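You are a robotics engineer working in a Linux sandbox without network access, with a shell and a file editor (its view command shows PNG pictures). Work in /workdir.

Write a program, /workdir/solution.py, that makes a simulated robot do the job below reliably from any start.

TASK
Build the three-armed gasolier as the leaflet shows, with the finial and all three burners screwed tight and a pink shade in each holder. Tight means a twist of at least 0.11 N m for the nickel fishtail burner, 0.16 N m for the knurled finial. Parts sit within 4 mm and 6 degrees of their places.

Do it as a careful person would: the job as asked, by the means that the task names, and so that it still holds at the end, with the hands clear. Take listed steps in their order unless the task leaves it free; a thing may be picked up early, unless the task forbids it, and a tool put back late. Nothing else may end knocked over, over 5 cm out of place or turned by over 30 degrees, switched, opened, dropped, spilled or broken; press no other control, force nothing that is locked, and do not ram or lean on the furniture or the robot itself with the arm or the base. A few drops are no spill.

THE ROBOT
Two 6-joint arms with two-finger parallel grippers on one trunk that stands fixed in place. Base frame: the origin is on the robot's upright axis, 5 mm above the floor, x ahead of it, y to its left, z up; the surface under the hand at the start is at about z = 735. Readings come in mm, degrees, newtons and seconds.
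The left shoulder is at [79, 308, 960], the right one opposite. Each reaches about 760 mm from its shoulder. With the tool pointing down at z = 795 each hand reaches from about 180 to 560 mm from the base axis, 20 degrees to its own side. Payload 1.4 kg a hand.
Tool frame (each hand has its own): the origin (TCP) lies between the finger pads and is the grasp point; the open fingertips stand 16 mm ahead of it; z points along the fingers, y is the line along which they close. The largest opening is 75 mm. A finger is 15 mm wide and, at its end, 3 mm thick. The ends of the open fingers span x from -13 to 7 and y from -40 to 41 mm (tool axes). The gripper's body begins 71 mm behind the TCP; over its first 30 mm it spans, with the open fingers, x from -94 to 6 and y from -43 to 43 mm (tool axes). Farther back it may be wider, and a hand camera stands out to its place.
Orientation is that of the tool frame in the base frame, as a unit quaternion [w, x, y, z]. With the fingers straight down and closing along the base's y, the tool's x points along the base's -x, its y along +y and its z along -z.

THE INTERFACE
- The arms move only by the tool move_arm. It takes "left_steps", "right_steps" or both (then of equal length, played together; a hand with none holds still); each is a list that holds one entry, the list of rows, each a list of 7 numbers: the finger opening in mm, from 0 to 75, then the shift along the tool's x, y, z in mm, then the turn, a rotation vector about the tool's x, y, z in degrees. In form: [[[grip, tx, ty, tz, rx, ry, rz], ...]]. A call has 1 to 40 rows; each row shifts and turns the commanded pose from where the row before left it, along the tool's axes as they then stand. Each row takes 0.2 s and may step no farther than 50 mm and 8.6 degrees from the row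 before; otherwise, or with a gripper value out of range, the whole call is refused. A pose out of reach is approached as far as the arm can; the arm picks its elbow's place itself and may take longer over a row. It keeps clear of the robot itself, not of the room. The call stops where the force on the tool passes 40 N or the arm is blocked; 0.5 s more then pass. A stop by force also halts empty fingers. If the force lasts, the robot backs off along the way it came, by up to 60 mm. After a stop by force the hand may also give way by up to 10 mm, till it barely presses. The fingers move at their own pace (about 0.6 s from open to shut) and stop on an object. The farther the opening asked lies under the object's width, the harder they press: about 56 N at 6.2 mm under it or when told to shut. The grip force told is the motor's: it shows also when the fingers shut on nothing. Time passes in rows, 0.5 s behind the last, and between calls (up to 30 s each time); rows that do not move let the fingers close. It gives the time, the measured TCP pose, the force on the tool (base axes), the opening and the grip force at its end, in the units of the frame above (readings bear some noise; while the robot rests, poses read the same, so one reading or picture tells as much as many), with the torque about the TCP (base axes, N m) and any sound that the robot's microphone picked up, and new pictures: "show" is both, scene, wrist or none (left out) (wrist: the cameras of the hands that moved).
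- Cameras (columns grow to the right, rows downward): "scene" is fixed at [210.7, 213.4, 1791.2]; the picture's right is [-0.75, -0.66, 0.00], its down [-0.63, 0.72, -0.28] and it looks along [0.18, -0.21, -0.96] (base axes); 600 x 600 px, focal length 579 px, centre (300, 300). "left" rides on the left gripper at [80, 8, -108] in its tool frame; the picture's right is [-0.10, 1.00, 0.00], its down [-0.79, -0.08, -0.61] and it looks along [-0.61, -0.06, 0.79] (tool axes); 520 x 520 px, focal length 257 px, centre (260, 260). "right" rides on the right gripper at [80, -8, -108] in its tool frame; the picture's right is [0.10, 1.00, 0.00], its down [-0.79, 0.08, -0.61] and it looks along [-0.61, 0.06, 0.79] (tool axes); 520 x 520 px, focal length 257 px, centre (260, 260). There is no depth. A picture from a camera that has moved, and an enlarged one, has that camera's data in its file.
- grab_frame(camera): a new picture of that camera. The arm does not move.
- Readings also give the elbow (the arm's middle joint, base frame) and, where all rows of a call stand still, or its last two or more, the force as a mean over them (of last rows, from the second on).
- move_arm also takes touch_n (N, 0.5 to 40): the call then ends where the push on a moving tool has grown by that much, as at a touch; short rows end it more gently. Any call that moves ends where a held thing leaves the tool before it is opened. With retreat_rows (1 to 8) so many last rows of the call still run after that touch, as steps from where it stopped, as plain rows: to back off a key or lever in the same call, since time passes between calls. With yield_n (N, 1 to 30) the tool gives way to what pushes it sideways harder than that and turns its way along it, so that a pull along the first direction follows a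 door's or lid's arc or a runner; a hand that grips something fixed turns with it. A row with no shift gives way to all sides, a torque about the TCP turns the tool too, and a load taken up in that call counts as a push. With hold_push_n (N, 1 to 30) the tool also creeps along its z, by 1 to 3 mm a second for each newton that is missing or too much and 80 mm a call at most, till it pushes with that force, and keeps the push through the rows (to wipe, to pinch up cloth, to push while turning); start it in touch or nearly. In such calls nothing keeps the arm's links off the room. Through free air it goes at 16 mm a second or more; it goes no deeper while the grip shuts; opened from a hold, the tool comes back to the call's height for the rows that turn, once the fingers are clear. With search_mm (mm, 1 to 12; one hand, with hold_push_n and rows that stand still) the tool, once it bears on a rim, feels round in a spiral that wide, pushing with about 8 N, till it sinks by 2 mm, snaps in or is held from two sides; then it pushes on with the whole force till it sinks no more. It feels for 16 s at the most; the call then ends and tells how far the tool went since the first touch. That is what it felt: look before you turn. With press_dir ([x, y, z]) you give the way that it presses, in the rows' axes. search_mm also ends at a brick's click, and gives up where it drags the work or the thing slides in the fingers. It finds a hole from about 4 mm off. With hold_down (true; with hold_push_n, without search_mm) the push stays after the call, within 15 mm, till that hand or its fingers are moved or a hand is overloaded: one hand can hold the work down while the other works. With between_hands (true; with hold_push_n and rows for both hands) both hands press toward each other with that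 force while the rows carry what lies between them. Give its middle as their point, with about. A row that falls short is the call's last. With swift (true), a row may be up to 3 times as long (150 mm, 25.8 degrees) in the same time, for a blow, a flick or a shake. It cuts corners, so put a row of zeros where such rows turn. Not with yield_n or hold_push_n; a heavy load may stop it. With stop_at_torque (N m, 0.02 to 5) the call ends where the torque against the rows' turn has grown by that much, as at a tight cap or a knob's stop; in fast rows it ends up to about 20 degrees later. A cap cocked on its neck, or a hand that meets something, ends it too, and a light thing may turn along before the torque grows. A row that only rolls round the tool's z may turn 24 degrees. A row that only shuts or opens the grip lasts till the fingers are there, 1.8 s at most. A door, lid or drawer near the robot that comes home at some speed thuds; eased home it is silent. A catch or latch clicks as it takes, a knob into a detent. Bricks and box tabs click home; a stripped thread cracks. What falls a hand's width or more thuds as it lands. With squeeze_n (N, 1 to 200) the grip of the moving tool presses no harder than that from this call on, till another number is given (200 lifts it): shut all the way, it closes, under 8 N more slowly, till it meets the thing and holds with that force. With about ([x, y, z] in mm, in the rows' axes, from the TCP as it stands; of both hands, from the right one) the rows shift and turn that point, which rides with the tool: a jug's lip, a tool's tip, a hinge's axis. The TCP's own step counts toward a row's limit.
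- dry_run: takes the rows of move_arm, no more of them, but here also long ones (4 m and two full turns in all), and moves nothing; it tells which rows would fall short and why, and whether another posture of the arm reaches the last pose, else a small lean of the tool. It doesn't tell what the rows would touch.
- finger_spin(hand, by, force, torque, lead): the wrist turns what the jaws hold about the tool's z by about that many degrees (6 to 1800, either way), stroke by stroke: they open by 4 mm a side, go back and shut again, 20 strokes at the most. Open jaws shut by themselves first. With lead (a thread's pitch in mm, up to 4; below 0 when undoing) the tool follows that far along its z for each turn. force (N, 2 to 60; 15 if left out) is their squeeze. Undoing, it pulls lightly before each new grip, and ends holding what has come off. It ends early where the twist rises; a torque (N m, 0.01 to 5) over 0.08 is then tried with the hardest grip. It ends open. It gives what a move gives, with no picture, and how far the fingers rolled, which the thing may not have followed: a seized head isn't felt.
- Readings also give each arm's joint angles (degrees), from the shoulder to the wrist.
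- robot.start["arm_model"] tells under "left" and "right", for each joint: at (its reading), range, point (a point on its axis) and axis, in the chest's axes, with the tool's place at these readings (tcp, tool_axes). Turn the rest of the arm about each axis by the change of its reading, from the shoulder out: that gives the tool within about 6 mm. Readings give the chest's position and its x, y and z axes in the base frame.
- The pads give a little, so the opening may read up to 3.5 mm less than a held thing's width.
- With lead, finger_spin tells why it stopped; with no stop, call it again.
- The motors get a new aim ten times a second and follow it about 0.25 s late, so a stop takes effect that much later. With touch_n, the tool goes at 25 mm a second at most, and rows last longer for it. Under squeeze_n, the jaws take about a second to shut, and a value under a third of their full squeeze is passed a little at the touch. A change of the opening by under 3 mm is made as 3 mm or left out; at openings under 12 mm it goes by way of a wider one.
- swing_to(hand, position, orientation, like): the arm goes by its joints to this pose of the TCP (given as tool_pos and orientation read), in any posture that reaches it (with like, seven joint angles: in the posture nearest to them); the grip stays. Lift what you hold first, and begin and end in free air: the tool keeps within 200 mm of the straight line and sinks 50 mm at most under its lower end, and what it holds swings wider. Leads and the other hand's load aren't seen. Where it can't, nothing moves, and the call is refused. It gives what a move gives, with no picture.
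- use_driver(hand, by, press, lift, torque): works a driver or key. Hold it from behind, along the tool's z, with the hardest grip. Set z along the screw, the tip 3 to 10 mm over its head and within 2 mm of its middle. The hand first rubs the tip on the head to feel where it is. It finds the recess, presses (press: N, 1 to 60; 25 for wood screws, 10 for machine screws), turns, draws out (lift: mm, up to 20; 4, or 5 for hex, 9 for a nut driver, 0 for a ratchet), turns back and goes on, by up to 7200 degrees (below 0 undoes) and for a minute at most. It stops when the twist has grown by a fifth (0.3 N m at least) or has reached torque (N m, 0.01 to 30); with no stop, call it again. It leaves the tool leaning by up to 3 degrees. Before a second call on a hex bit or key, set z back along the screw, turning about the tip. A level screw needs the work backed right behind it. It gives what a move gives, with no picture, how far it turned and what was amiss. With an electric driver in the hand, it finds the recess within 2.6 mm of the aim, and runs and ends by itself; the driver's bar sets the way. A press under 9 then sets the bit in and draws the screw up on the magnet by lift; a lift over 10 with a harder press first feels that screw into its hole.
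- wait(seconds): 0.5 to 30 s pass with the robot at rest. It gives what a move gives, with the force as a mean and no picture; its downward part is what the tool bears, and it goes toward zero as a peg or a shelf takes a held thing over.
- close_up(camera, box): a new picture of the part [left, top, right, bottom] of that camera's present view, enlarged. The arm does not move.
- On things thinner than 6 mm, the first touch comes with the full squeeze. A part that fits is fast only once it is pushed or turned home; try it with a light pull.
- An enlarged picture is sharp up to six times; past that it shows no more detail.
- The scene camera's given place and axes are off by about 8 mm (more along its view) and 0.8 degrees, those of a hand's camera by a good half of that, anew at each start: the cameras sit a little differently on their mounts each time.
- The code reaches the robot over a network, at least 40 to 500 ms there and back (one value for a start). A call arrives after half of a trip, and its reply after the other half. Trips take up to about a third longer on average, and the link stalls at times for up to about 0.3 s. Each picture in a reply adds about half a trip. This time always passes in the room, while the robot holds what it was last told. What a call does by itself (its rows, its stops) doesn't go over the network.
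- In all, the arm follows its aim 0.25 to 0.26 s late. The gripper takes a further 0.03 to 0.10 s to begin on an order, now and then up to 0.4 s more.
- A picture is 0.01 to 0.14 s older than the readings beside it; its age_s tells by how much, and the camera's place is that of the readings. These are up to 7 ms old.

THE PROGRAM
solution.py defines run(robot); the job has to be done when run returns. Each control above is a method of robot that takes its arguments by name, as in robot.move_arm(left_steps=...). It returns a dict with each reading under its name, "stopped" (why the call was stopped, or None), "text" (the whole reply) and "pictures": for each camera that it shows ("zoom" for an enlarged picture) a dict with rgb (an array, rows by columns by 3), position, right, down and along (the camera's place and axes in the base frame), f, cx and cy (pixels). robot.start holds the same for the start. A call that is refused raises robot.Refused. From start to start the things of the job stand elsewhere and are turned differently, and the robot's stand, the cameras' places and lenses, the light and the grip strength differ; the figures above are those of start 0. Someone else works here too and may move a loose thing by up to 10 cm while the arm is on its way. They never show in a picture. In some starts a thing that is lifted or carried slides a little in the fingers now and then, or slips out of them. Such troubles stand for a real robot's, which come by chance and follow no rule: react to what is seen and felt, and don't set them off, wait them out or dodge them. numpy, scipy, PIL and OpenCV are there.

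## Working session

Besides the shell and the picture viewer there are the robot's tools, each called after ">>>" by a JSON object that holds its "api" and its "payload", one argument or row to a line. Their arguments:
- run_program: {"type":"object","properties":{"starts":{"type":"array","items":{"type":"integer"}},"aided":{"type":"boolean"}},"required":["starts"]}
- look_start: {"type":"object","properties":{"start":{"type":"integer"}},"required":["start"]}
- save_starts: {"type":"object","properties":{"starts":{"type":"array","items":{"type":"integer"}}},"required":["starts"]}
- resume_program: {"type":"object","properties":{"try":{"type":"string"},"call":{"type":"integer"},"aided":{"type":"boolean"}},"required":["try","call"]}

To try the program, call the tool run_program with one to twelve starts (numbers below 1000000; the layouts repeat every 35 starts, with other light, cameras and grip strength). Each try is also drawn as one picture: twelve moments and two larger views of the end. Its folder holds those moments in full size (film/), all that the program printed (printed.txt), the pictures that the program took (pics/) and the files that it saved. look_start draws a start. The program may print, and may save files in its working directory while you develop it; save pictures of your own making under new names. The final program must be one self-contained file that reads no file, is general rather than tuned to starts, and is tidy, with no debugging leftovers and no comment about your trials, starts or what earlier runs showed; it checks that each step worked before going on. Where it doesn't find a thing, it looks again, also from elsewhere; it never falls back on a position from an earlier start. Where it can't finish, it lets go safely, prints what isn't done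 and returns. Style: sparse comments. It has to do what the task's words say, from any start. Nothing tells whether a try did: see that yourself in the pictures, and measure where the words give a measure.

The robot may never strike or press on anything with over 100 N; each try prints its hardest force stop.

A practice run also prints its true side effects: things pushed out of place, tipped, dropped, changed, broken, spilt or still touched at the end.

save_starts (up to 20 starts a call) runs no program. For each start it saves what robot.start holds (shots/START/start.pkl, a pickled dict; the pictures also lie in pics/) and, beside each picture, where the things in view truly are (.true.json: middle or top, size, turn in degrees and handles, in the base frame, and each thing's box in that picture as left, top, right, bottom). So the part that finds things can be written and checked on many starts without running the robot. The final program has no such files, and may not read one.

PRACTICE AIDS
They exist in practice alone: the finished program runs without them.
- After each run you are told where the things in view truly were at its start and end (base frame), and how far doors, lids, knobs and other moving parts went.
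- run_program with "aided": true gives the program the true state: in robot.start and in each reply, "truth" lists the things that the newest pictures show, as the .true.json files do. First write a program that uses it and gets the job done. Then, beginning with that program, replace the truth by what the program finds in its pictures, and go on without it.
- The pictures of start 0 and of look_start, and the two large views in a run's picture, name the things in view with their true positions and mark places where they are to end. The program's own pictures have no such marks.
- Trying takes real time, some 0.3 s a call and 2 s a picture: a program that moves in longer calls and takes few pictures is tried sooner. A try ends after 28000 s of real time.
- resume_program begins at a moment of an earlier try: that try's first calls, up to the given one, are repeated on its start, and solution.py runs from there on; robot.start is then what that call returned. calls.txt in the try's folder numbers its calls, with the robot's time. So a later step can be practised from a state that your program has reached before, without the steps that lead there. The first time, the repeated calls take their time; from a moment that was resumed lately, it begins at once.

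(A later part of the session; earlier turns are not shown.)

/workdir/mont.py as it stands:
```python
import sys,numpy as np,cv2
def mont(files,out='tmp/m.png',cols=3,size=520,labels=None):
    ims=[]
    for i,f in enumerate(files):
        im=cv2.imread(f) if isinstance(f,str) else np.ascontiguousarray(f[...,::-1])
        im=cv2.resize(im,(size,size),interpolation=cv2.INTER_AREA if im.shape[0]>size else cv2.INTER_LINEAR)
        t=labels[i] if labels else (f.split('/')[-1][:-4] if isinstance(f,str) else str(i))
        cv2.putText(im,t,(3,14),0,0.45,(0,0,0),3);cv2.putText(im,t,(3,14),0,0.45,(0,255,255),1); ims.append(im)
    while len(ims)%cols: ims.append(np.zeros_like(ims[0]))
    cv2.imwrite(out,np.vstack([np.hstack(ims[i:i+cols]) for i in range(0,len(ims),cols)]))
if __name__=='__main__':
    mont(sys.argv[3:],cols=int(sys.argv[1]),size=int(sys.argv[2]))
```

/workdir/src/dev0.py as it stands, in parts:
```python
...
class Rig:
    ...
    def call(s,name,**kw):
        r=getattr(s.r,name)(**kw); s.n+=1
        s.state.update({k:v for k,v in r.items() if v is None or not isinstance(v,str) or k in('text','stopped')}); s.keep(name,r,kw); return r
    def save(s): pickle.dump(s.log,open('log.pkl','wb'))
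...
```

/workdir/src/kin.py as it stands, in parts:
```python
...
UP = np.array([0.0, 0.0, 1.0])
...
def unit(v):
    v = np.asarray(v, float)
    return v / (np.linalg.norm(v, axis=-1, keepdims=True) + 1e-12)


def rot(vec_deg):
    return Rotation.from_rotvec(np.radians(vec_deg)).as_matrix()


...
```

View /workdir/tmp/m.png

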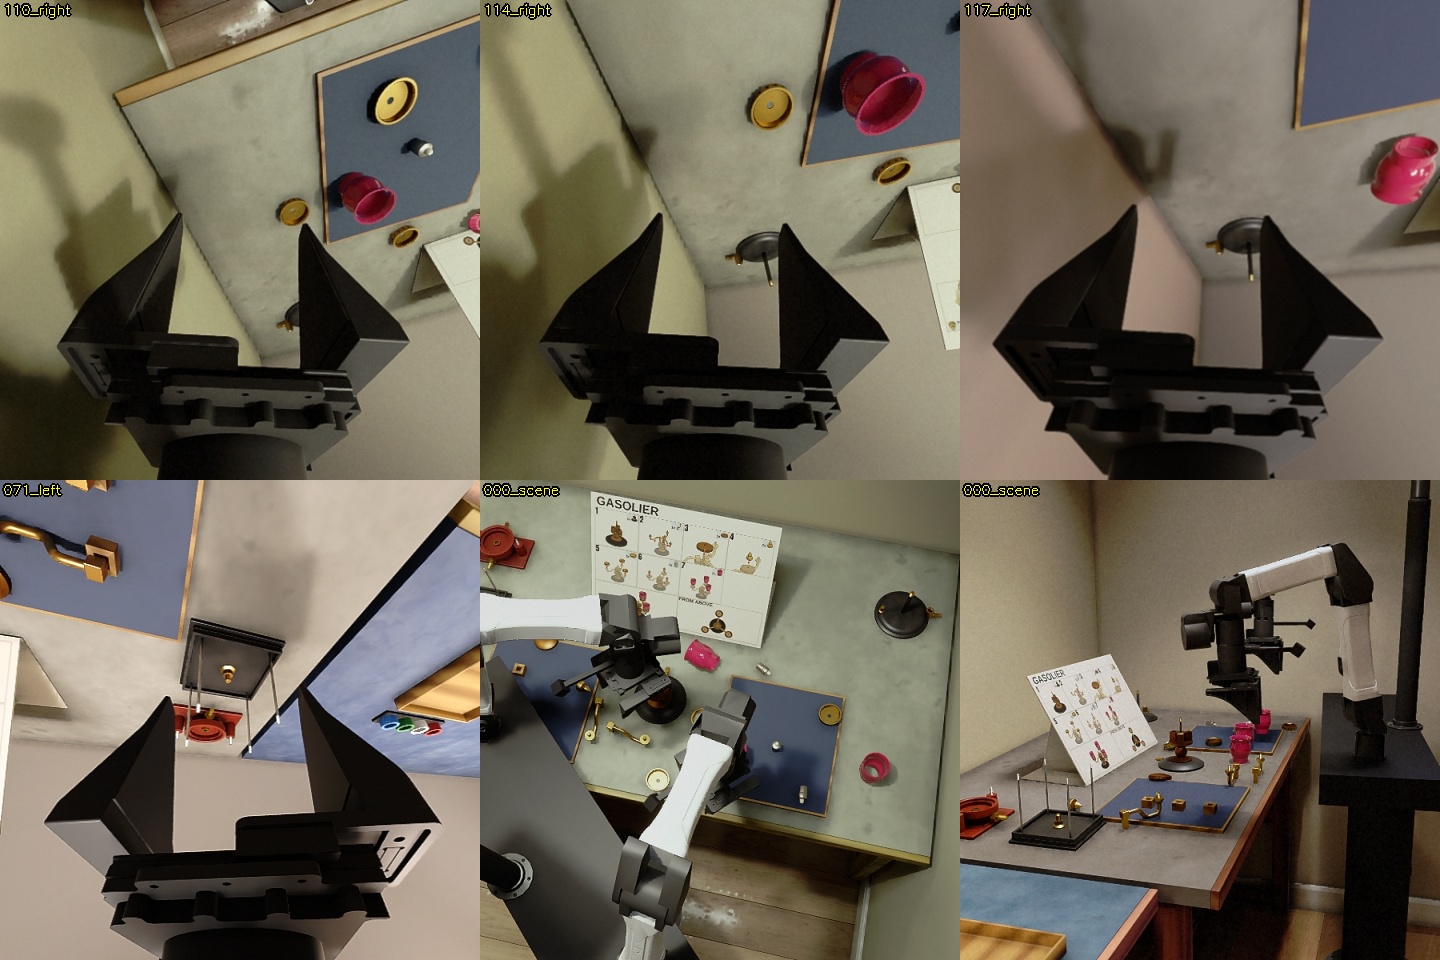

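```bash
cd /workdir
cat >> src/dev0.py <<'EOF'
import cv2
_lf=open('log.txt','w')
def log(*a): print(*a,file=_lf,flush=True)
def proj(p,X):
    d=np.asarray(X,float)-p['position']; z=d@p['along']
    return np.array([d@p['right']/z*p['f']+p['cx'],d@p['down']/z*p['f']+p['cy']]),z
def snap(g,cam,name,box=None):
    r=g.call('grab_frame',camera=cam) if box is None else g.call('close_up',camera=cam,box=[int(b) for b in box])
    p=list(r['pictures'].values())[0]; f=f'{g.n:04d}_{name}.png'; cv2.imwrite(f,p['rgb'][...,::-1]); g.log[-1]['file']=f; g.log[-1]['cam']=cam
    return p
def zoom_at(g,cam,p,X,size,name):
    u,z=proj(p,X); W=p['rgb'].shape[0]; w=int(min(W,max(W/6,size*p['f']/z)))
    if z<0 or u.min()<0 or u.max()>W: return
    a=np.clip(np.round(u-w/2),0,W-w); return snap(g,cam,name,[*a,*(a+w)])
EOF
cat > src/e2.py <<'EOF'
def run(robot):
    g=Rig(robot); p=robot.start['pictures']['scene']
    for t in robot.start['truth']:
        zoom_at(g,'scene',p,t['centre'],max(t['size'])*1.4,t['name'].split()[-1])
    st=[t for t in robot.start['truth'] if 'stand' in t['name']][0]
    for dy in (-100,0,100):
        for dx,dz in ((190,0),(260,100)):
            zoom_at(g,'scene',p,st['centre']+rot([0,0,st['yaw']+90])@[dx,dy+30,dz],170,'leaf')
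    g.save()
EOF
cat src/kin.py src/dev0.py src/e2.py > solution.py
```

```text
(no output)
```

>>> {"api": "run_program", "payload": {
  "starts": [5,10,31],
  "aided": true
}}

```text
start 5: the program ran to its end; ended at 6 s after 21 calls; force stops 0; side effects: none; picture: runs/006_start5/film.png
truly, at the start (base frame, mm): gasolier stand middle [535.0, 193.0, 805.0], turned -84.0 degrees; scroll arm middle [439.0, 580.0, 769.0], turned -80.0 degrees; pierced glass holder middle [369.0, -8.0, 755.0], turned 97.0 degrees; pink tulip shade middle [665.0, 129.0, 767.0], turned 4.0 degrees; scroll arm middle [357.0, 205.0, 763.0], turned -65.0 degrees; pierced glass holder middle [387.0, -74.0, 755.0], turned -85.0 degrees; pink tulip shade middle [389.0, -168.0, 781.0], turned -84.0 degrees; scroll arm middle [522.0, 355.0, 769.0], turned 31.0 degrees; pierced glass holder middle [454.0, 62.0, 746.0], turned -61.0 degrees; pink tulip shade middle [493.0, -217.0, 781.0], turned -45.0 degrees; bronze hub cover middle [410.0, 394.0, 754.0], turned 171.0 degrees; nickel fishtail burner middle [329.0, -241.0, 748.0], turned 14.0 degrees; nickel fishtail burner middle [490.0, -101.0, 766.0], turned -82.0 degrees; nickel fishtail burner middle [375.0, 95.0, 747.0], turned -95.0 degrees; knurled finial middle [269.0, 399.0, 748.0], turned -55.0 degrees; gasolier arm parts board middle [458.0, 473.0, 752.0], turned -83.0 degrees
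truly, at the end (base frame, mm): gasolier stand middle [535.0, 193.0, 805.0], turned -84.0 degrees; scroll arm middle [439.0, 580.0, 769.0], turned -80.0 degrees; pierced glass holder middle [369.0, -8.0, 755.0], turned 97.0 degrees; pink tulip shade middle [665.0, 129.0, 767.0], turned 4.0 degrees; scroll arm middle [357.0, 205.0, 763.0], turned -65.0 degrees; pierced glass holder middle [387.0, -74.0, 755.0], turned -85.0 degrees; pink tulip shade middle [389.0, -168.0, 781.0], turned -84.0 degrees; scroll arm middle [522.0, 355.0, 769.0], turned 31.0 degrees; pierced glass holder middle [454.0, 62.0, 746.0], turned -61.0 degrees; pink tulip shade middle [493.0, -217.0, 781.0], turned -45.0 degrees; bronze hub cover middle [410.0, 394.0, 754.0], turned 171.0 degrees; nickel fishtail burner middle [329.0, -241.0, 748.0], turned 14.0 degrees; nickel fishtail burner middle [490.0, -101.0, 766.0], turned -82.0 degrees; nickel fishtail burner middle [375.0, 95.0, 747.0], turned -95.0 degrees; knurled finial middle [269.0, 399.0, 748.0], turned -55.0 degrees; gasolier arm parts board middle [458.0, 473.0, 752.0], turned -83.0 degrees

start 10: the program ran to its end; ended at 6 s after 22 calls; force stops 0; side effects: none; picture: runs/006_start10/film.png
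truly, at the start (base frame, mm): gasolier stand middle [576.0, 58.0, 810.0], turned -88.0 degrees; scroll arm middle [353.0, 358.0, 769.0], turned 77.0 degrees; pierced glass holder middle [351.0, -58.0, 751.0], turned -56.0 degrees; pink tulip shade middle [719.0, -259.0, 777.0], turned -102.0 degrees; scroll arm middle [402.0, 195.0, 758.0], turned 169.0 degrees; pierced glass holder middle [363.0, 59.0, 751.0], turned -139.0 degrees; pink tulip shade middle [494.0, -464.0, 772.0], turned -179.0 degrees; scroll arm middle [625.0, 205.0, 774.0], turned 119.0 degrees; pierced glass holder middle [323.0, -431.0, 751.0], turned -173.0 degrees; pink tulip shade middle [359.0, -226.0, 787.0], turned 117.0 degrees; bronze hub cover middle [766.0, 320.0, 750.0], turned 11.0 degrees; nickel fishtail burner middle [573.0, -353.0, 762.0], turned -19.0 degrees; nickel fishtail burner middle [459.0, -241.0, 771.0], turned -94.0 degrees; nickel fishtail burner middle [488.0, -55.0, 753.0], turned 166.0 degrees; knurled finial middle [347.0, 262.0, 755.0], turned 138.0 degrees; gasolier glass parts board middle [474.0, -242.0, 748.0], turned -94.0 degrees
truly, at the end (base frame, mm): gasolier stand middle [576.0, 58.0, 810.0], turned -88.0 degrees; scroll arm middle [353.0, 358.0, 769.0], turned 77.0 degrees; pierced glass holder middle [351.0, -58.0, 751.0], turned -56.0 degrees; pink tulip shade middle [719.0, -259.0, 777.0], turned -102.0 degrees; scroll arm middle [402.0, 195.0, 758.0], turned 169.0 degrees; pierced glass holder middle [363.0, 59.0, 751.0], turned -139.0 degrees; pink tulip shade middle [494.0, -464.0, 772.0], turned -179.0 degrees; scroll arm middle [625.0, 205.0, 774.0], turned 119.0 degrees; pierced glass holder middle [323.0, -431.0, 751.0], turned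 -173.0 degrees; pink tulip shade middle [359.0, -226.0, 787.0], turned 117.0 degrees; bronze hub cover middle [766.0, 320.0, 750.0], turned 11.0 degrees; nickel fishtail burner middle [573.0, -353.0, 762.0], turned -19.0 degrees; nickel fishtail burner middle [459.0, -241.0, 771.0], turned -94.0 degrees; nickel fishtail burner middle [488.0, -55.0, 753.0], turned 166.0 degrees; knurled finial middle [347.0, 262.0, 755.0], turned 138.0 degrees; gasolier glass parts board middle [474.0, -242.0, 748.0], turned -94.0 degrees

start 31: the program ran to its end; ended at 10 s after 22 calls; force stops 0; side effects: none; picture: runs/006_start31/film.png
truly, at the start (base frame, mm): gasolier stand middle [419.0, 196.0, 804.0], turned -48.0 degrees; scroll arm middle [385.0, 308.0, 763.0], turned 24.0 degrees; pierced glass holder middle [701.0, -74.0, 754.0], turned 107.0 degrees; pink tulip shade middle [549.0, 209.0, 766.0], turned -161.0 degrees; scroll arm middle [260.0, 222.0, 763.0], turned -136.0 degrees; pierced glass holder middle [299.0, 28.0, 745.0], turned 134.0 degrees; pink tulip shade middle [461.0, -28.0, 781.0], turned 19.0 degrees; scroll arm middle [304.0, 149.0, 763.0], turned -59.0 degrees; pierced glass holder middle [461.0, 88.0, 745.0], turned -33.0 degrees; pink tulip shade middle [690.0, -233.0, 771.0], turned -114.0 degrees; bronze hub cover middle [275.0, 473.0, 754.0], turned 85.0 degrees; nickel fishtail burner middle [535.0, -185.0, 756.0], turned 48.0 degrees; nickel fishtail burner middle [554.0, -66.0, 765.0], turned -48.0 degrees; nickel fishtail burner middle [651.0, 106.0, 747.0], turned 14.0 degrees; knurled finial middle [282.0, 306.0, 759.0], turned -67.0 degrees; gasolier glass parts board middle [566.0, -56.0, 742.0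], turned -48.0 degrees
truly, at the end (base frame, mm): gasolier stand middle [419.0, 196.0, 804.0], turned -48.0 degrees; scroll arm middle [385.0, 308.0, 763.0], turned 24.0 degrees; pierced glass holder middle [701.0, -74.0, 754.0], turned 107.0 degrees; pink tulip shade middle [549.0, 209.0, 766.0], turned -161.0 degrees; scroll arm middle [260.0, 222.0, 763.0], turned -136.0 degrees; pierced glass holder middle [299.0, 28.0, 745.0], turned 134.0 degrees; pink tulip shade middle [461.0, -28.0, 781.0], turned 19.0 degrees; scroll arm middle [304.0, 149.0, 763.0], turned -59.0 degrees; pierced glass holder middle [461.0, 88.0, 745.0], turned -33.0 degrees; pink tulip shade middle [690.0, -233.0, 771.0], turned -114.0 degrees; bronze hub cover middle [275.0, 473.0, 754.0], turned 85.0 degrees; nickel fishtail burner middle [535.0, -185.0, 756.0], turned 48.0 degrees; nickel fishtail burner middle [554.0, -66.0, 765.0], turned -48.0 degrees; nickel fishtail burner middle [651.0, 106.0, 747.0], turned 14.0 degrees; knurled finial middle [282.0, 306.0, 759.0], turned -67.0 degrees; gasolier glass parts board middle [566.0, -56.0, 742.0], turned -48.0 degrees
```

```bash
cd /workdir; for d in runs/006*; do echo $d; ls $d | xargs; done
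```

```text
runs/006_start10
0001_stand.png 0002_arm.png 0003_holder.png 0004_shade.png 0005_arm.png 0006_holder.png 0007_shade.png 0008_arm.png 0009_holder.png 0010_shade.png 0011_cover.png 0012_burner.png 0013_burner.png 0014_burner.png 0015_finial.png 0016_board.png 0017_leaf.png 0018_leaf.png 0019_leaf.png 0020_leaf.png 0021_leaf.png 0022_leaf.png calls.txt film film.png log.pkl log.txt pics printed.txt solution.py
runs/006_start31
0001_stand.png 0002_arm.png 0003_holder.png 0004_shade.png 0005_arm.png 0006_holder.png 0007_shade.png 0008_arm.png 0009_holder.png 0010_shade.png 0011_cover.png 0012_burner.png 0013_burner.png 0014_burner.png 0015_finial.png 0016_board.png 0017_leaf.png 0018_leaf.png 0019_leaf.png 0020_leaf.png 0021_leaf.png 0022_leaf.png calls.txt film film.png log.pkl log.txt pics printed.txt solution.py
runs/006_start5
0001_stand.png 0002_arm.png 0003_holder.png 0004_shade.png 0005_arm.png 0006_holder.png 0007_shade.png 0008_arm.png 0009_holder.png 0010_shade.png 0011_cover.png 0012_burner.png 0013_burner.png 0014_burner.png 0015_finial.png 0016_board.png 0017_leaf.png 0018_leaf.png 0019_leaf.png 0020_leaf.png 0021_leaf.png calls.txt film film.png log.pkl log.txt pics printed.txt solution.py
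```

```bash
cd /workdir; a=runs/006_start5; b=runs/006_start10; c=runs/006_start31; python3 mont.py 4 420 $b/0001* $a/0008* $a/0002* $b/0005* $a/0004* $a/0007* $a/0009* $a/0011* $a/0015* $b/0015* $a/0014* $a/0013* $c/0006* $c/0015* $c/0014* $c/0004*;  python3 -c "
from mont import *
mont(['$c/0018_leaf.png','$c/0020_leaf.png','$c/0022_leaf.png'],'tmp/m2.png',3,600)"
```

```text
(no output)
```

View /workdir/tmp/m.png

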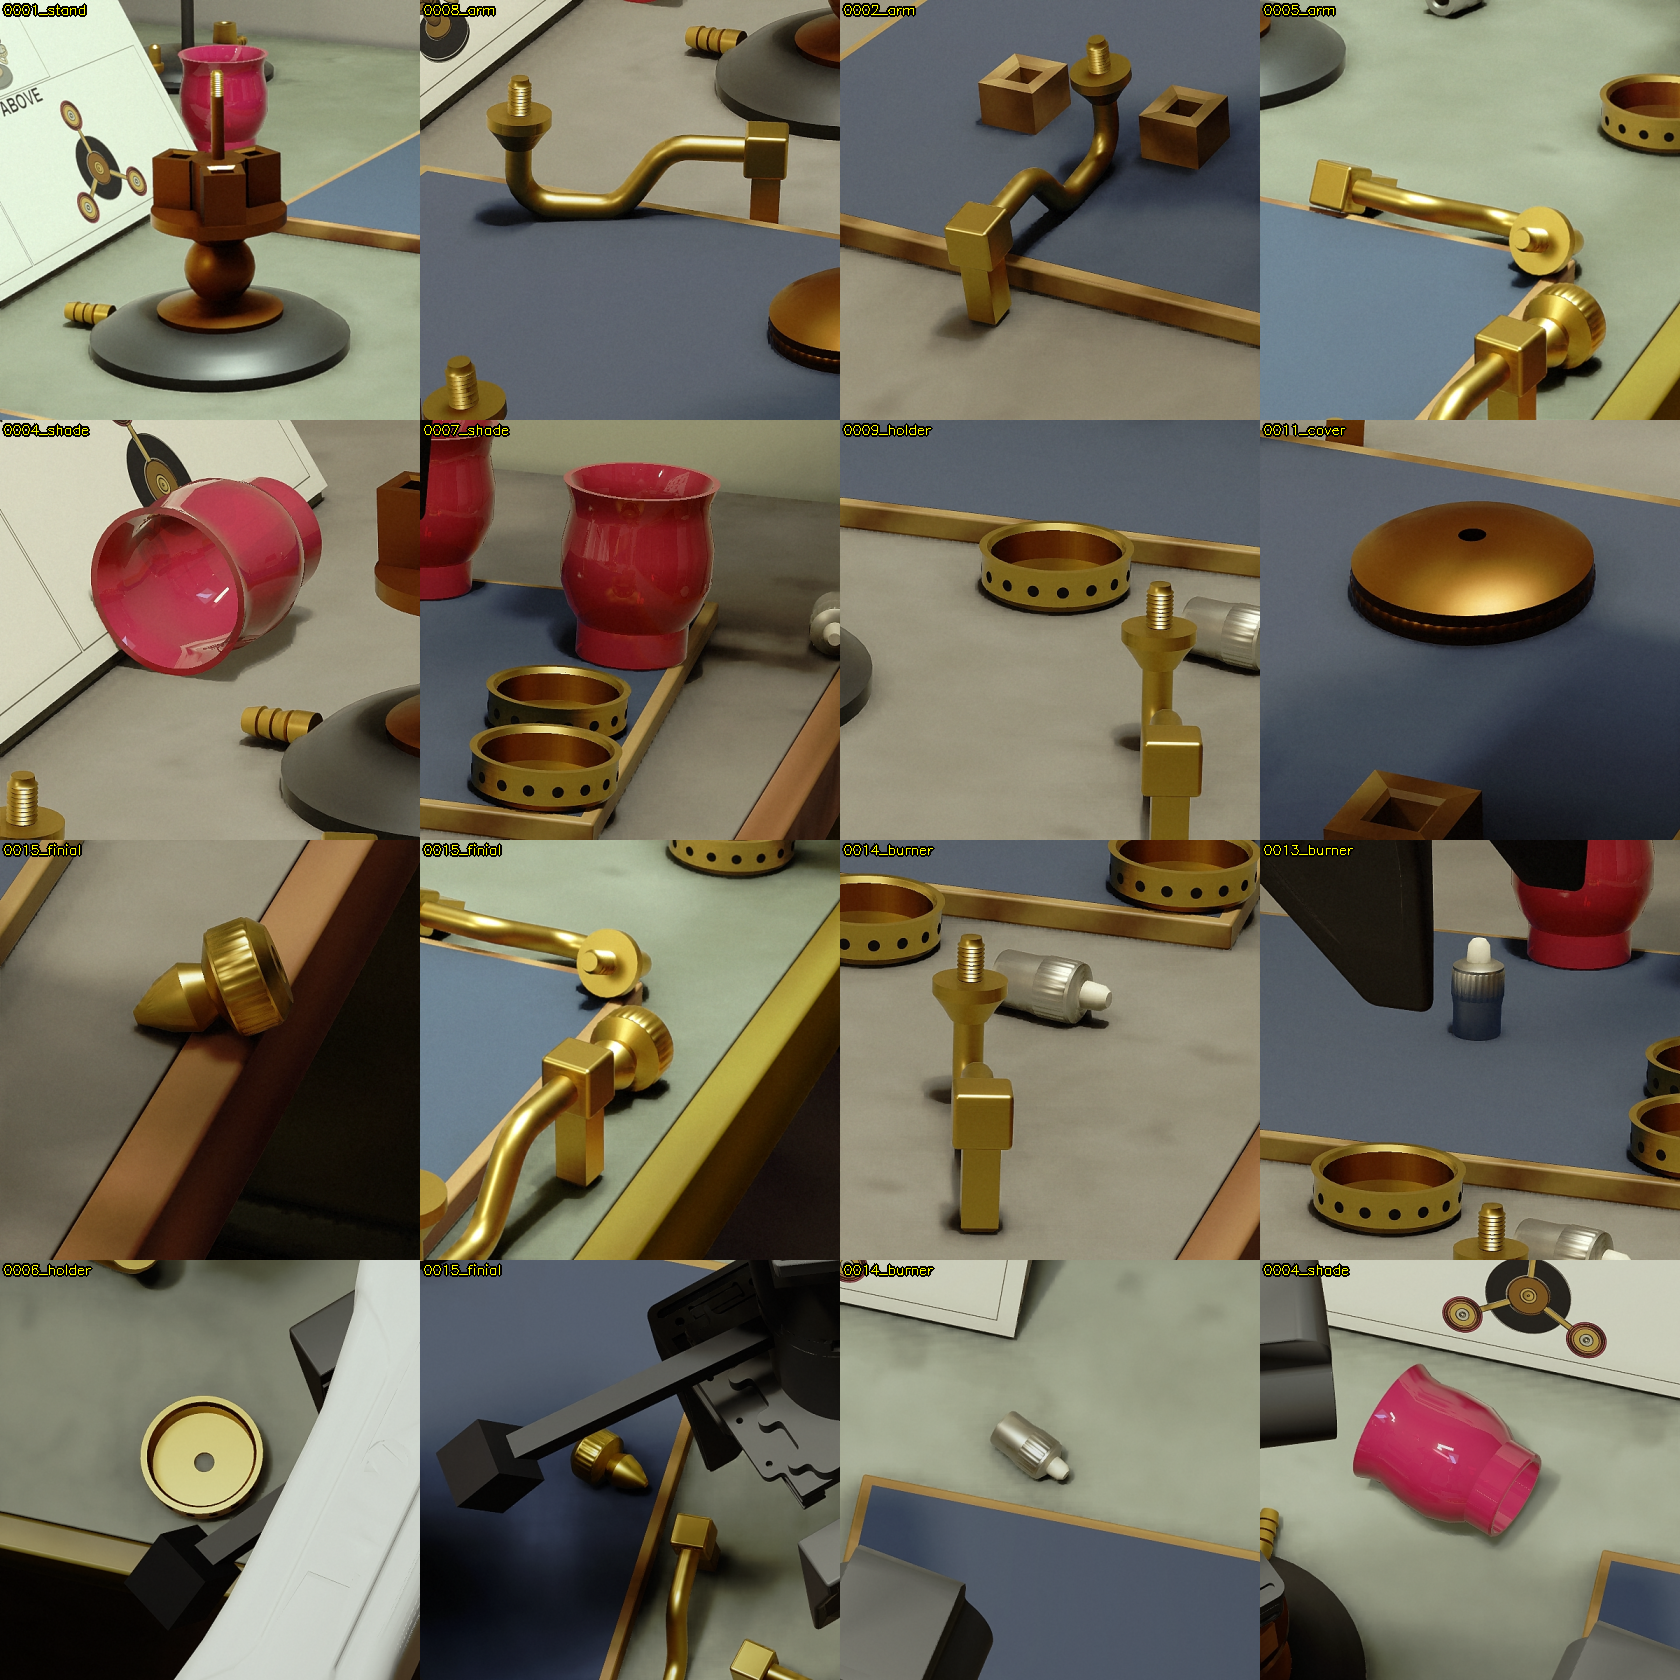

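View /workdir/tmp/m2.png

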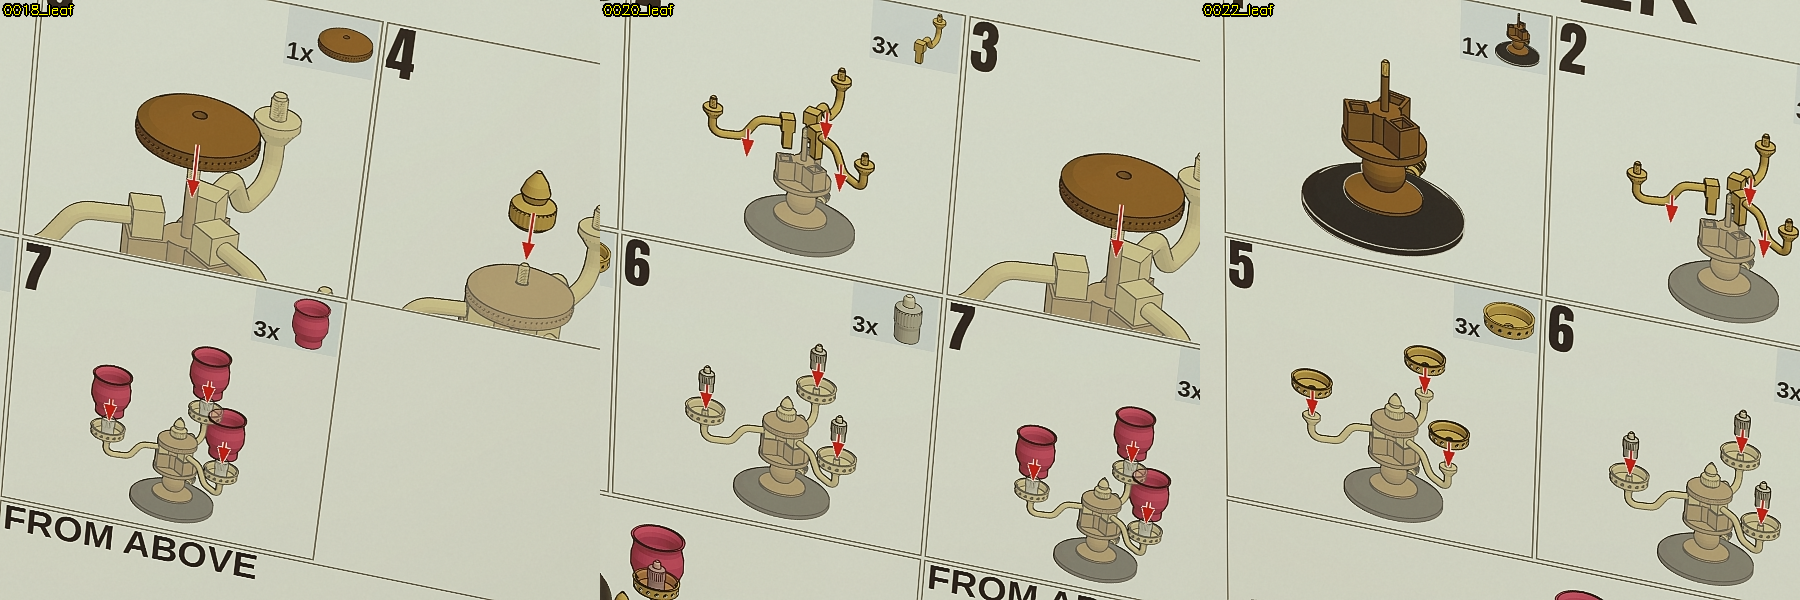

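```bash
cd /workdir; cat > tmp/rect.py <<'EOF'
import sys,pickle,cv2,numpy as np
sys.path.insert(0,'src'); sys.path.insert(0,'.')
from kin import *
def get(run,n):
    L=pickle.load(open(f'runs/{run}/log.pkl','rb')); e=L[n]; p=dict(e['pictures']['zoom']); p['rgb']=cv2.imread(f'runs/{run}/'+e['file']); return p,L[0]['truth'][n-1]
def rect(run,n,px,zrel,xr,zr,k,planar=False,xoff=0,step=5):
    p,t=get(run,n); C=np.array(t['centre']); R=np.array([p['right'],p['down'],p['along']]).T
    v=C-p['position']; ex=unit(np.cross(v,UP)); ez=UP
    if planar:
        Ro=rot([0,0,t['yaw']])@rot([0,planar*t['tilt'],0]); ex,ez=Ro[:,0],Ro[:,2]; print(t)
    A=C+ez*(zrel-t['size'][2]/2)+ex*xoff
    px=np.array(px)*600/420
    A=p['position']+unit(R@[(px[0]-p['cx'])/p['f'],(px[1]-p['cy'])/p['f'],1])*np.linalg.norm(A-p['position'])
    O=A-ez*zrel-ex*xoff
    X,Z=np.meshgrid(np.arange(xr[0],xr[1],1/k),np.arange(zr[1],zr[0],-1/k))
    q=(O+X[...,None]*ex+Z[...,None]*ez-p['position'])@R
    im=cv2.remap(p['rgb'],(q[...,0]/q[...,2]*p['f']+p['cx']).astype('f4'),(q[...,1]/q[...,2]*p['f']+p['cy']).astype('f4'),cv2.INTER_CUBIC)
    im=(255*(im/255.)**0.65).astype('u1'); o=im.copy()
    for x in range(-100,100,step): cv2.line(o,(int((x-xr[0])*k),0),(int((x-xr[0])*k),2000),(255,255,0) if x%10==0 else (255,255,255),1)
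    for z in range(-20,150,step): cv2.line(o,(0,int((zr[1]-z)*k)),(2000,int((zr[1]-z)*k)),(255,255,0) if z%10==0 else (255,255,255),1)
    im=cv2.addWeighted(im,.75,o,.25,0)
    for x in range(-100,100,10): cv2.putText(im,str(x),(int((x-xr[0])*k)-8,10),0,.35,(0,0,0),1)
    for z in range(-20,150,10): cv2.putText(im,str(z),(0,int((zr[1]-z)*k)+4),0,.35,(0,0,0),1)
    return im
def pack(ims,out):
    H=max(i.shape[0] for i in ims); cv2.imwrite(out,np.hstack([np.pad(i,((0,H-i.shape[0]),(0,4),(0,0))) for i in ims]))
pack([rect('006_start10',1,(217.5,70),134,(-85,70),(-20,140),5),rect('006_start5',8,(518-420,78),55,(-60,60),(-10,65),8,-1,40.5)],'tmp/m.png')
pack([rect('006_start5',7,(642-420,482-420),68,(-35,35),(-10,80),7),rect('006_start5',9,(1056-840,547-420),15,(-30,30),(-15,30),8),rect('006_start5',11,(1471.5-1260,534.5-420),14,(-35,35),(-20,30),7),rect('006_start5',13,(1479-1260,938-840),37,(-15,15),(-5,42),12)],'tmp/m2.png')
EOF
python3 tmp/rect.py
```

```text
{'name': 'scroll arm', 'centre': [522.0, 355.0, 769.0], 'size': [103.0, 22.0, 55.0], 'yaw': 31.0, 'tilt': 4, 'foot_top_z': [738.0, 801.0]}
```

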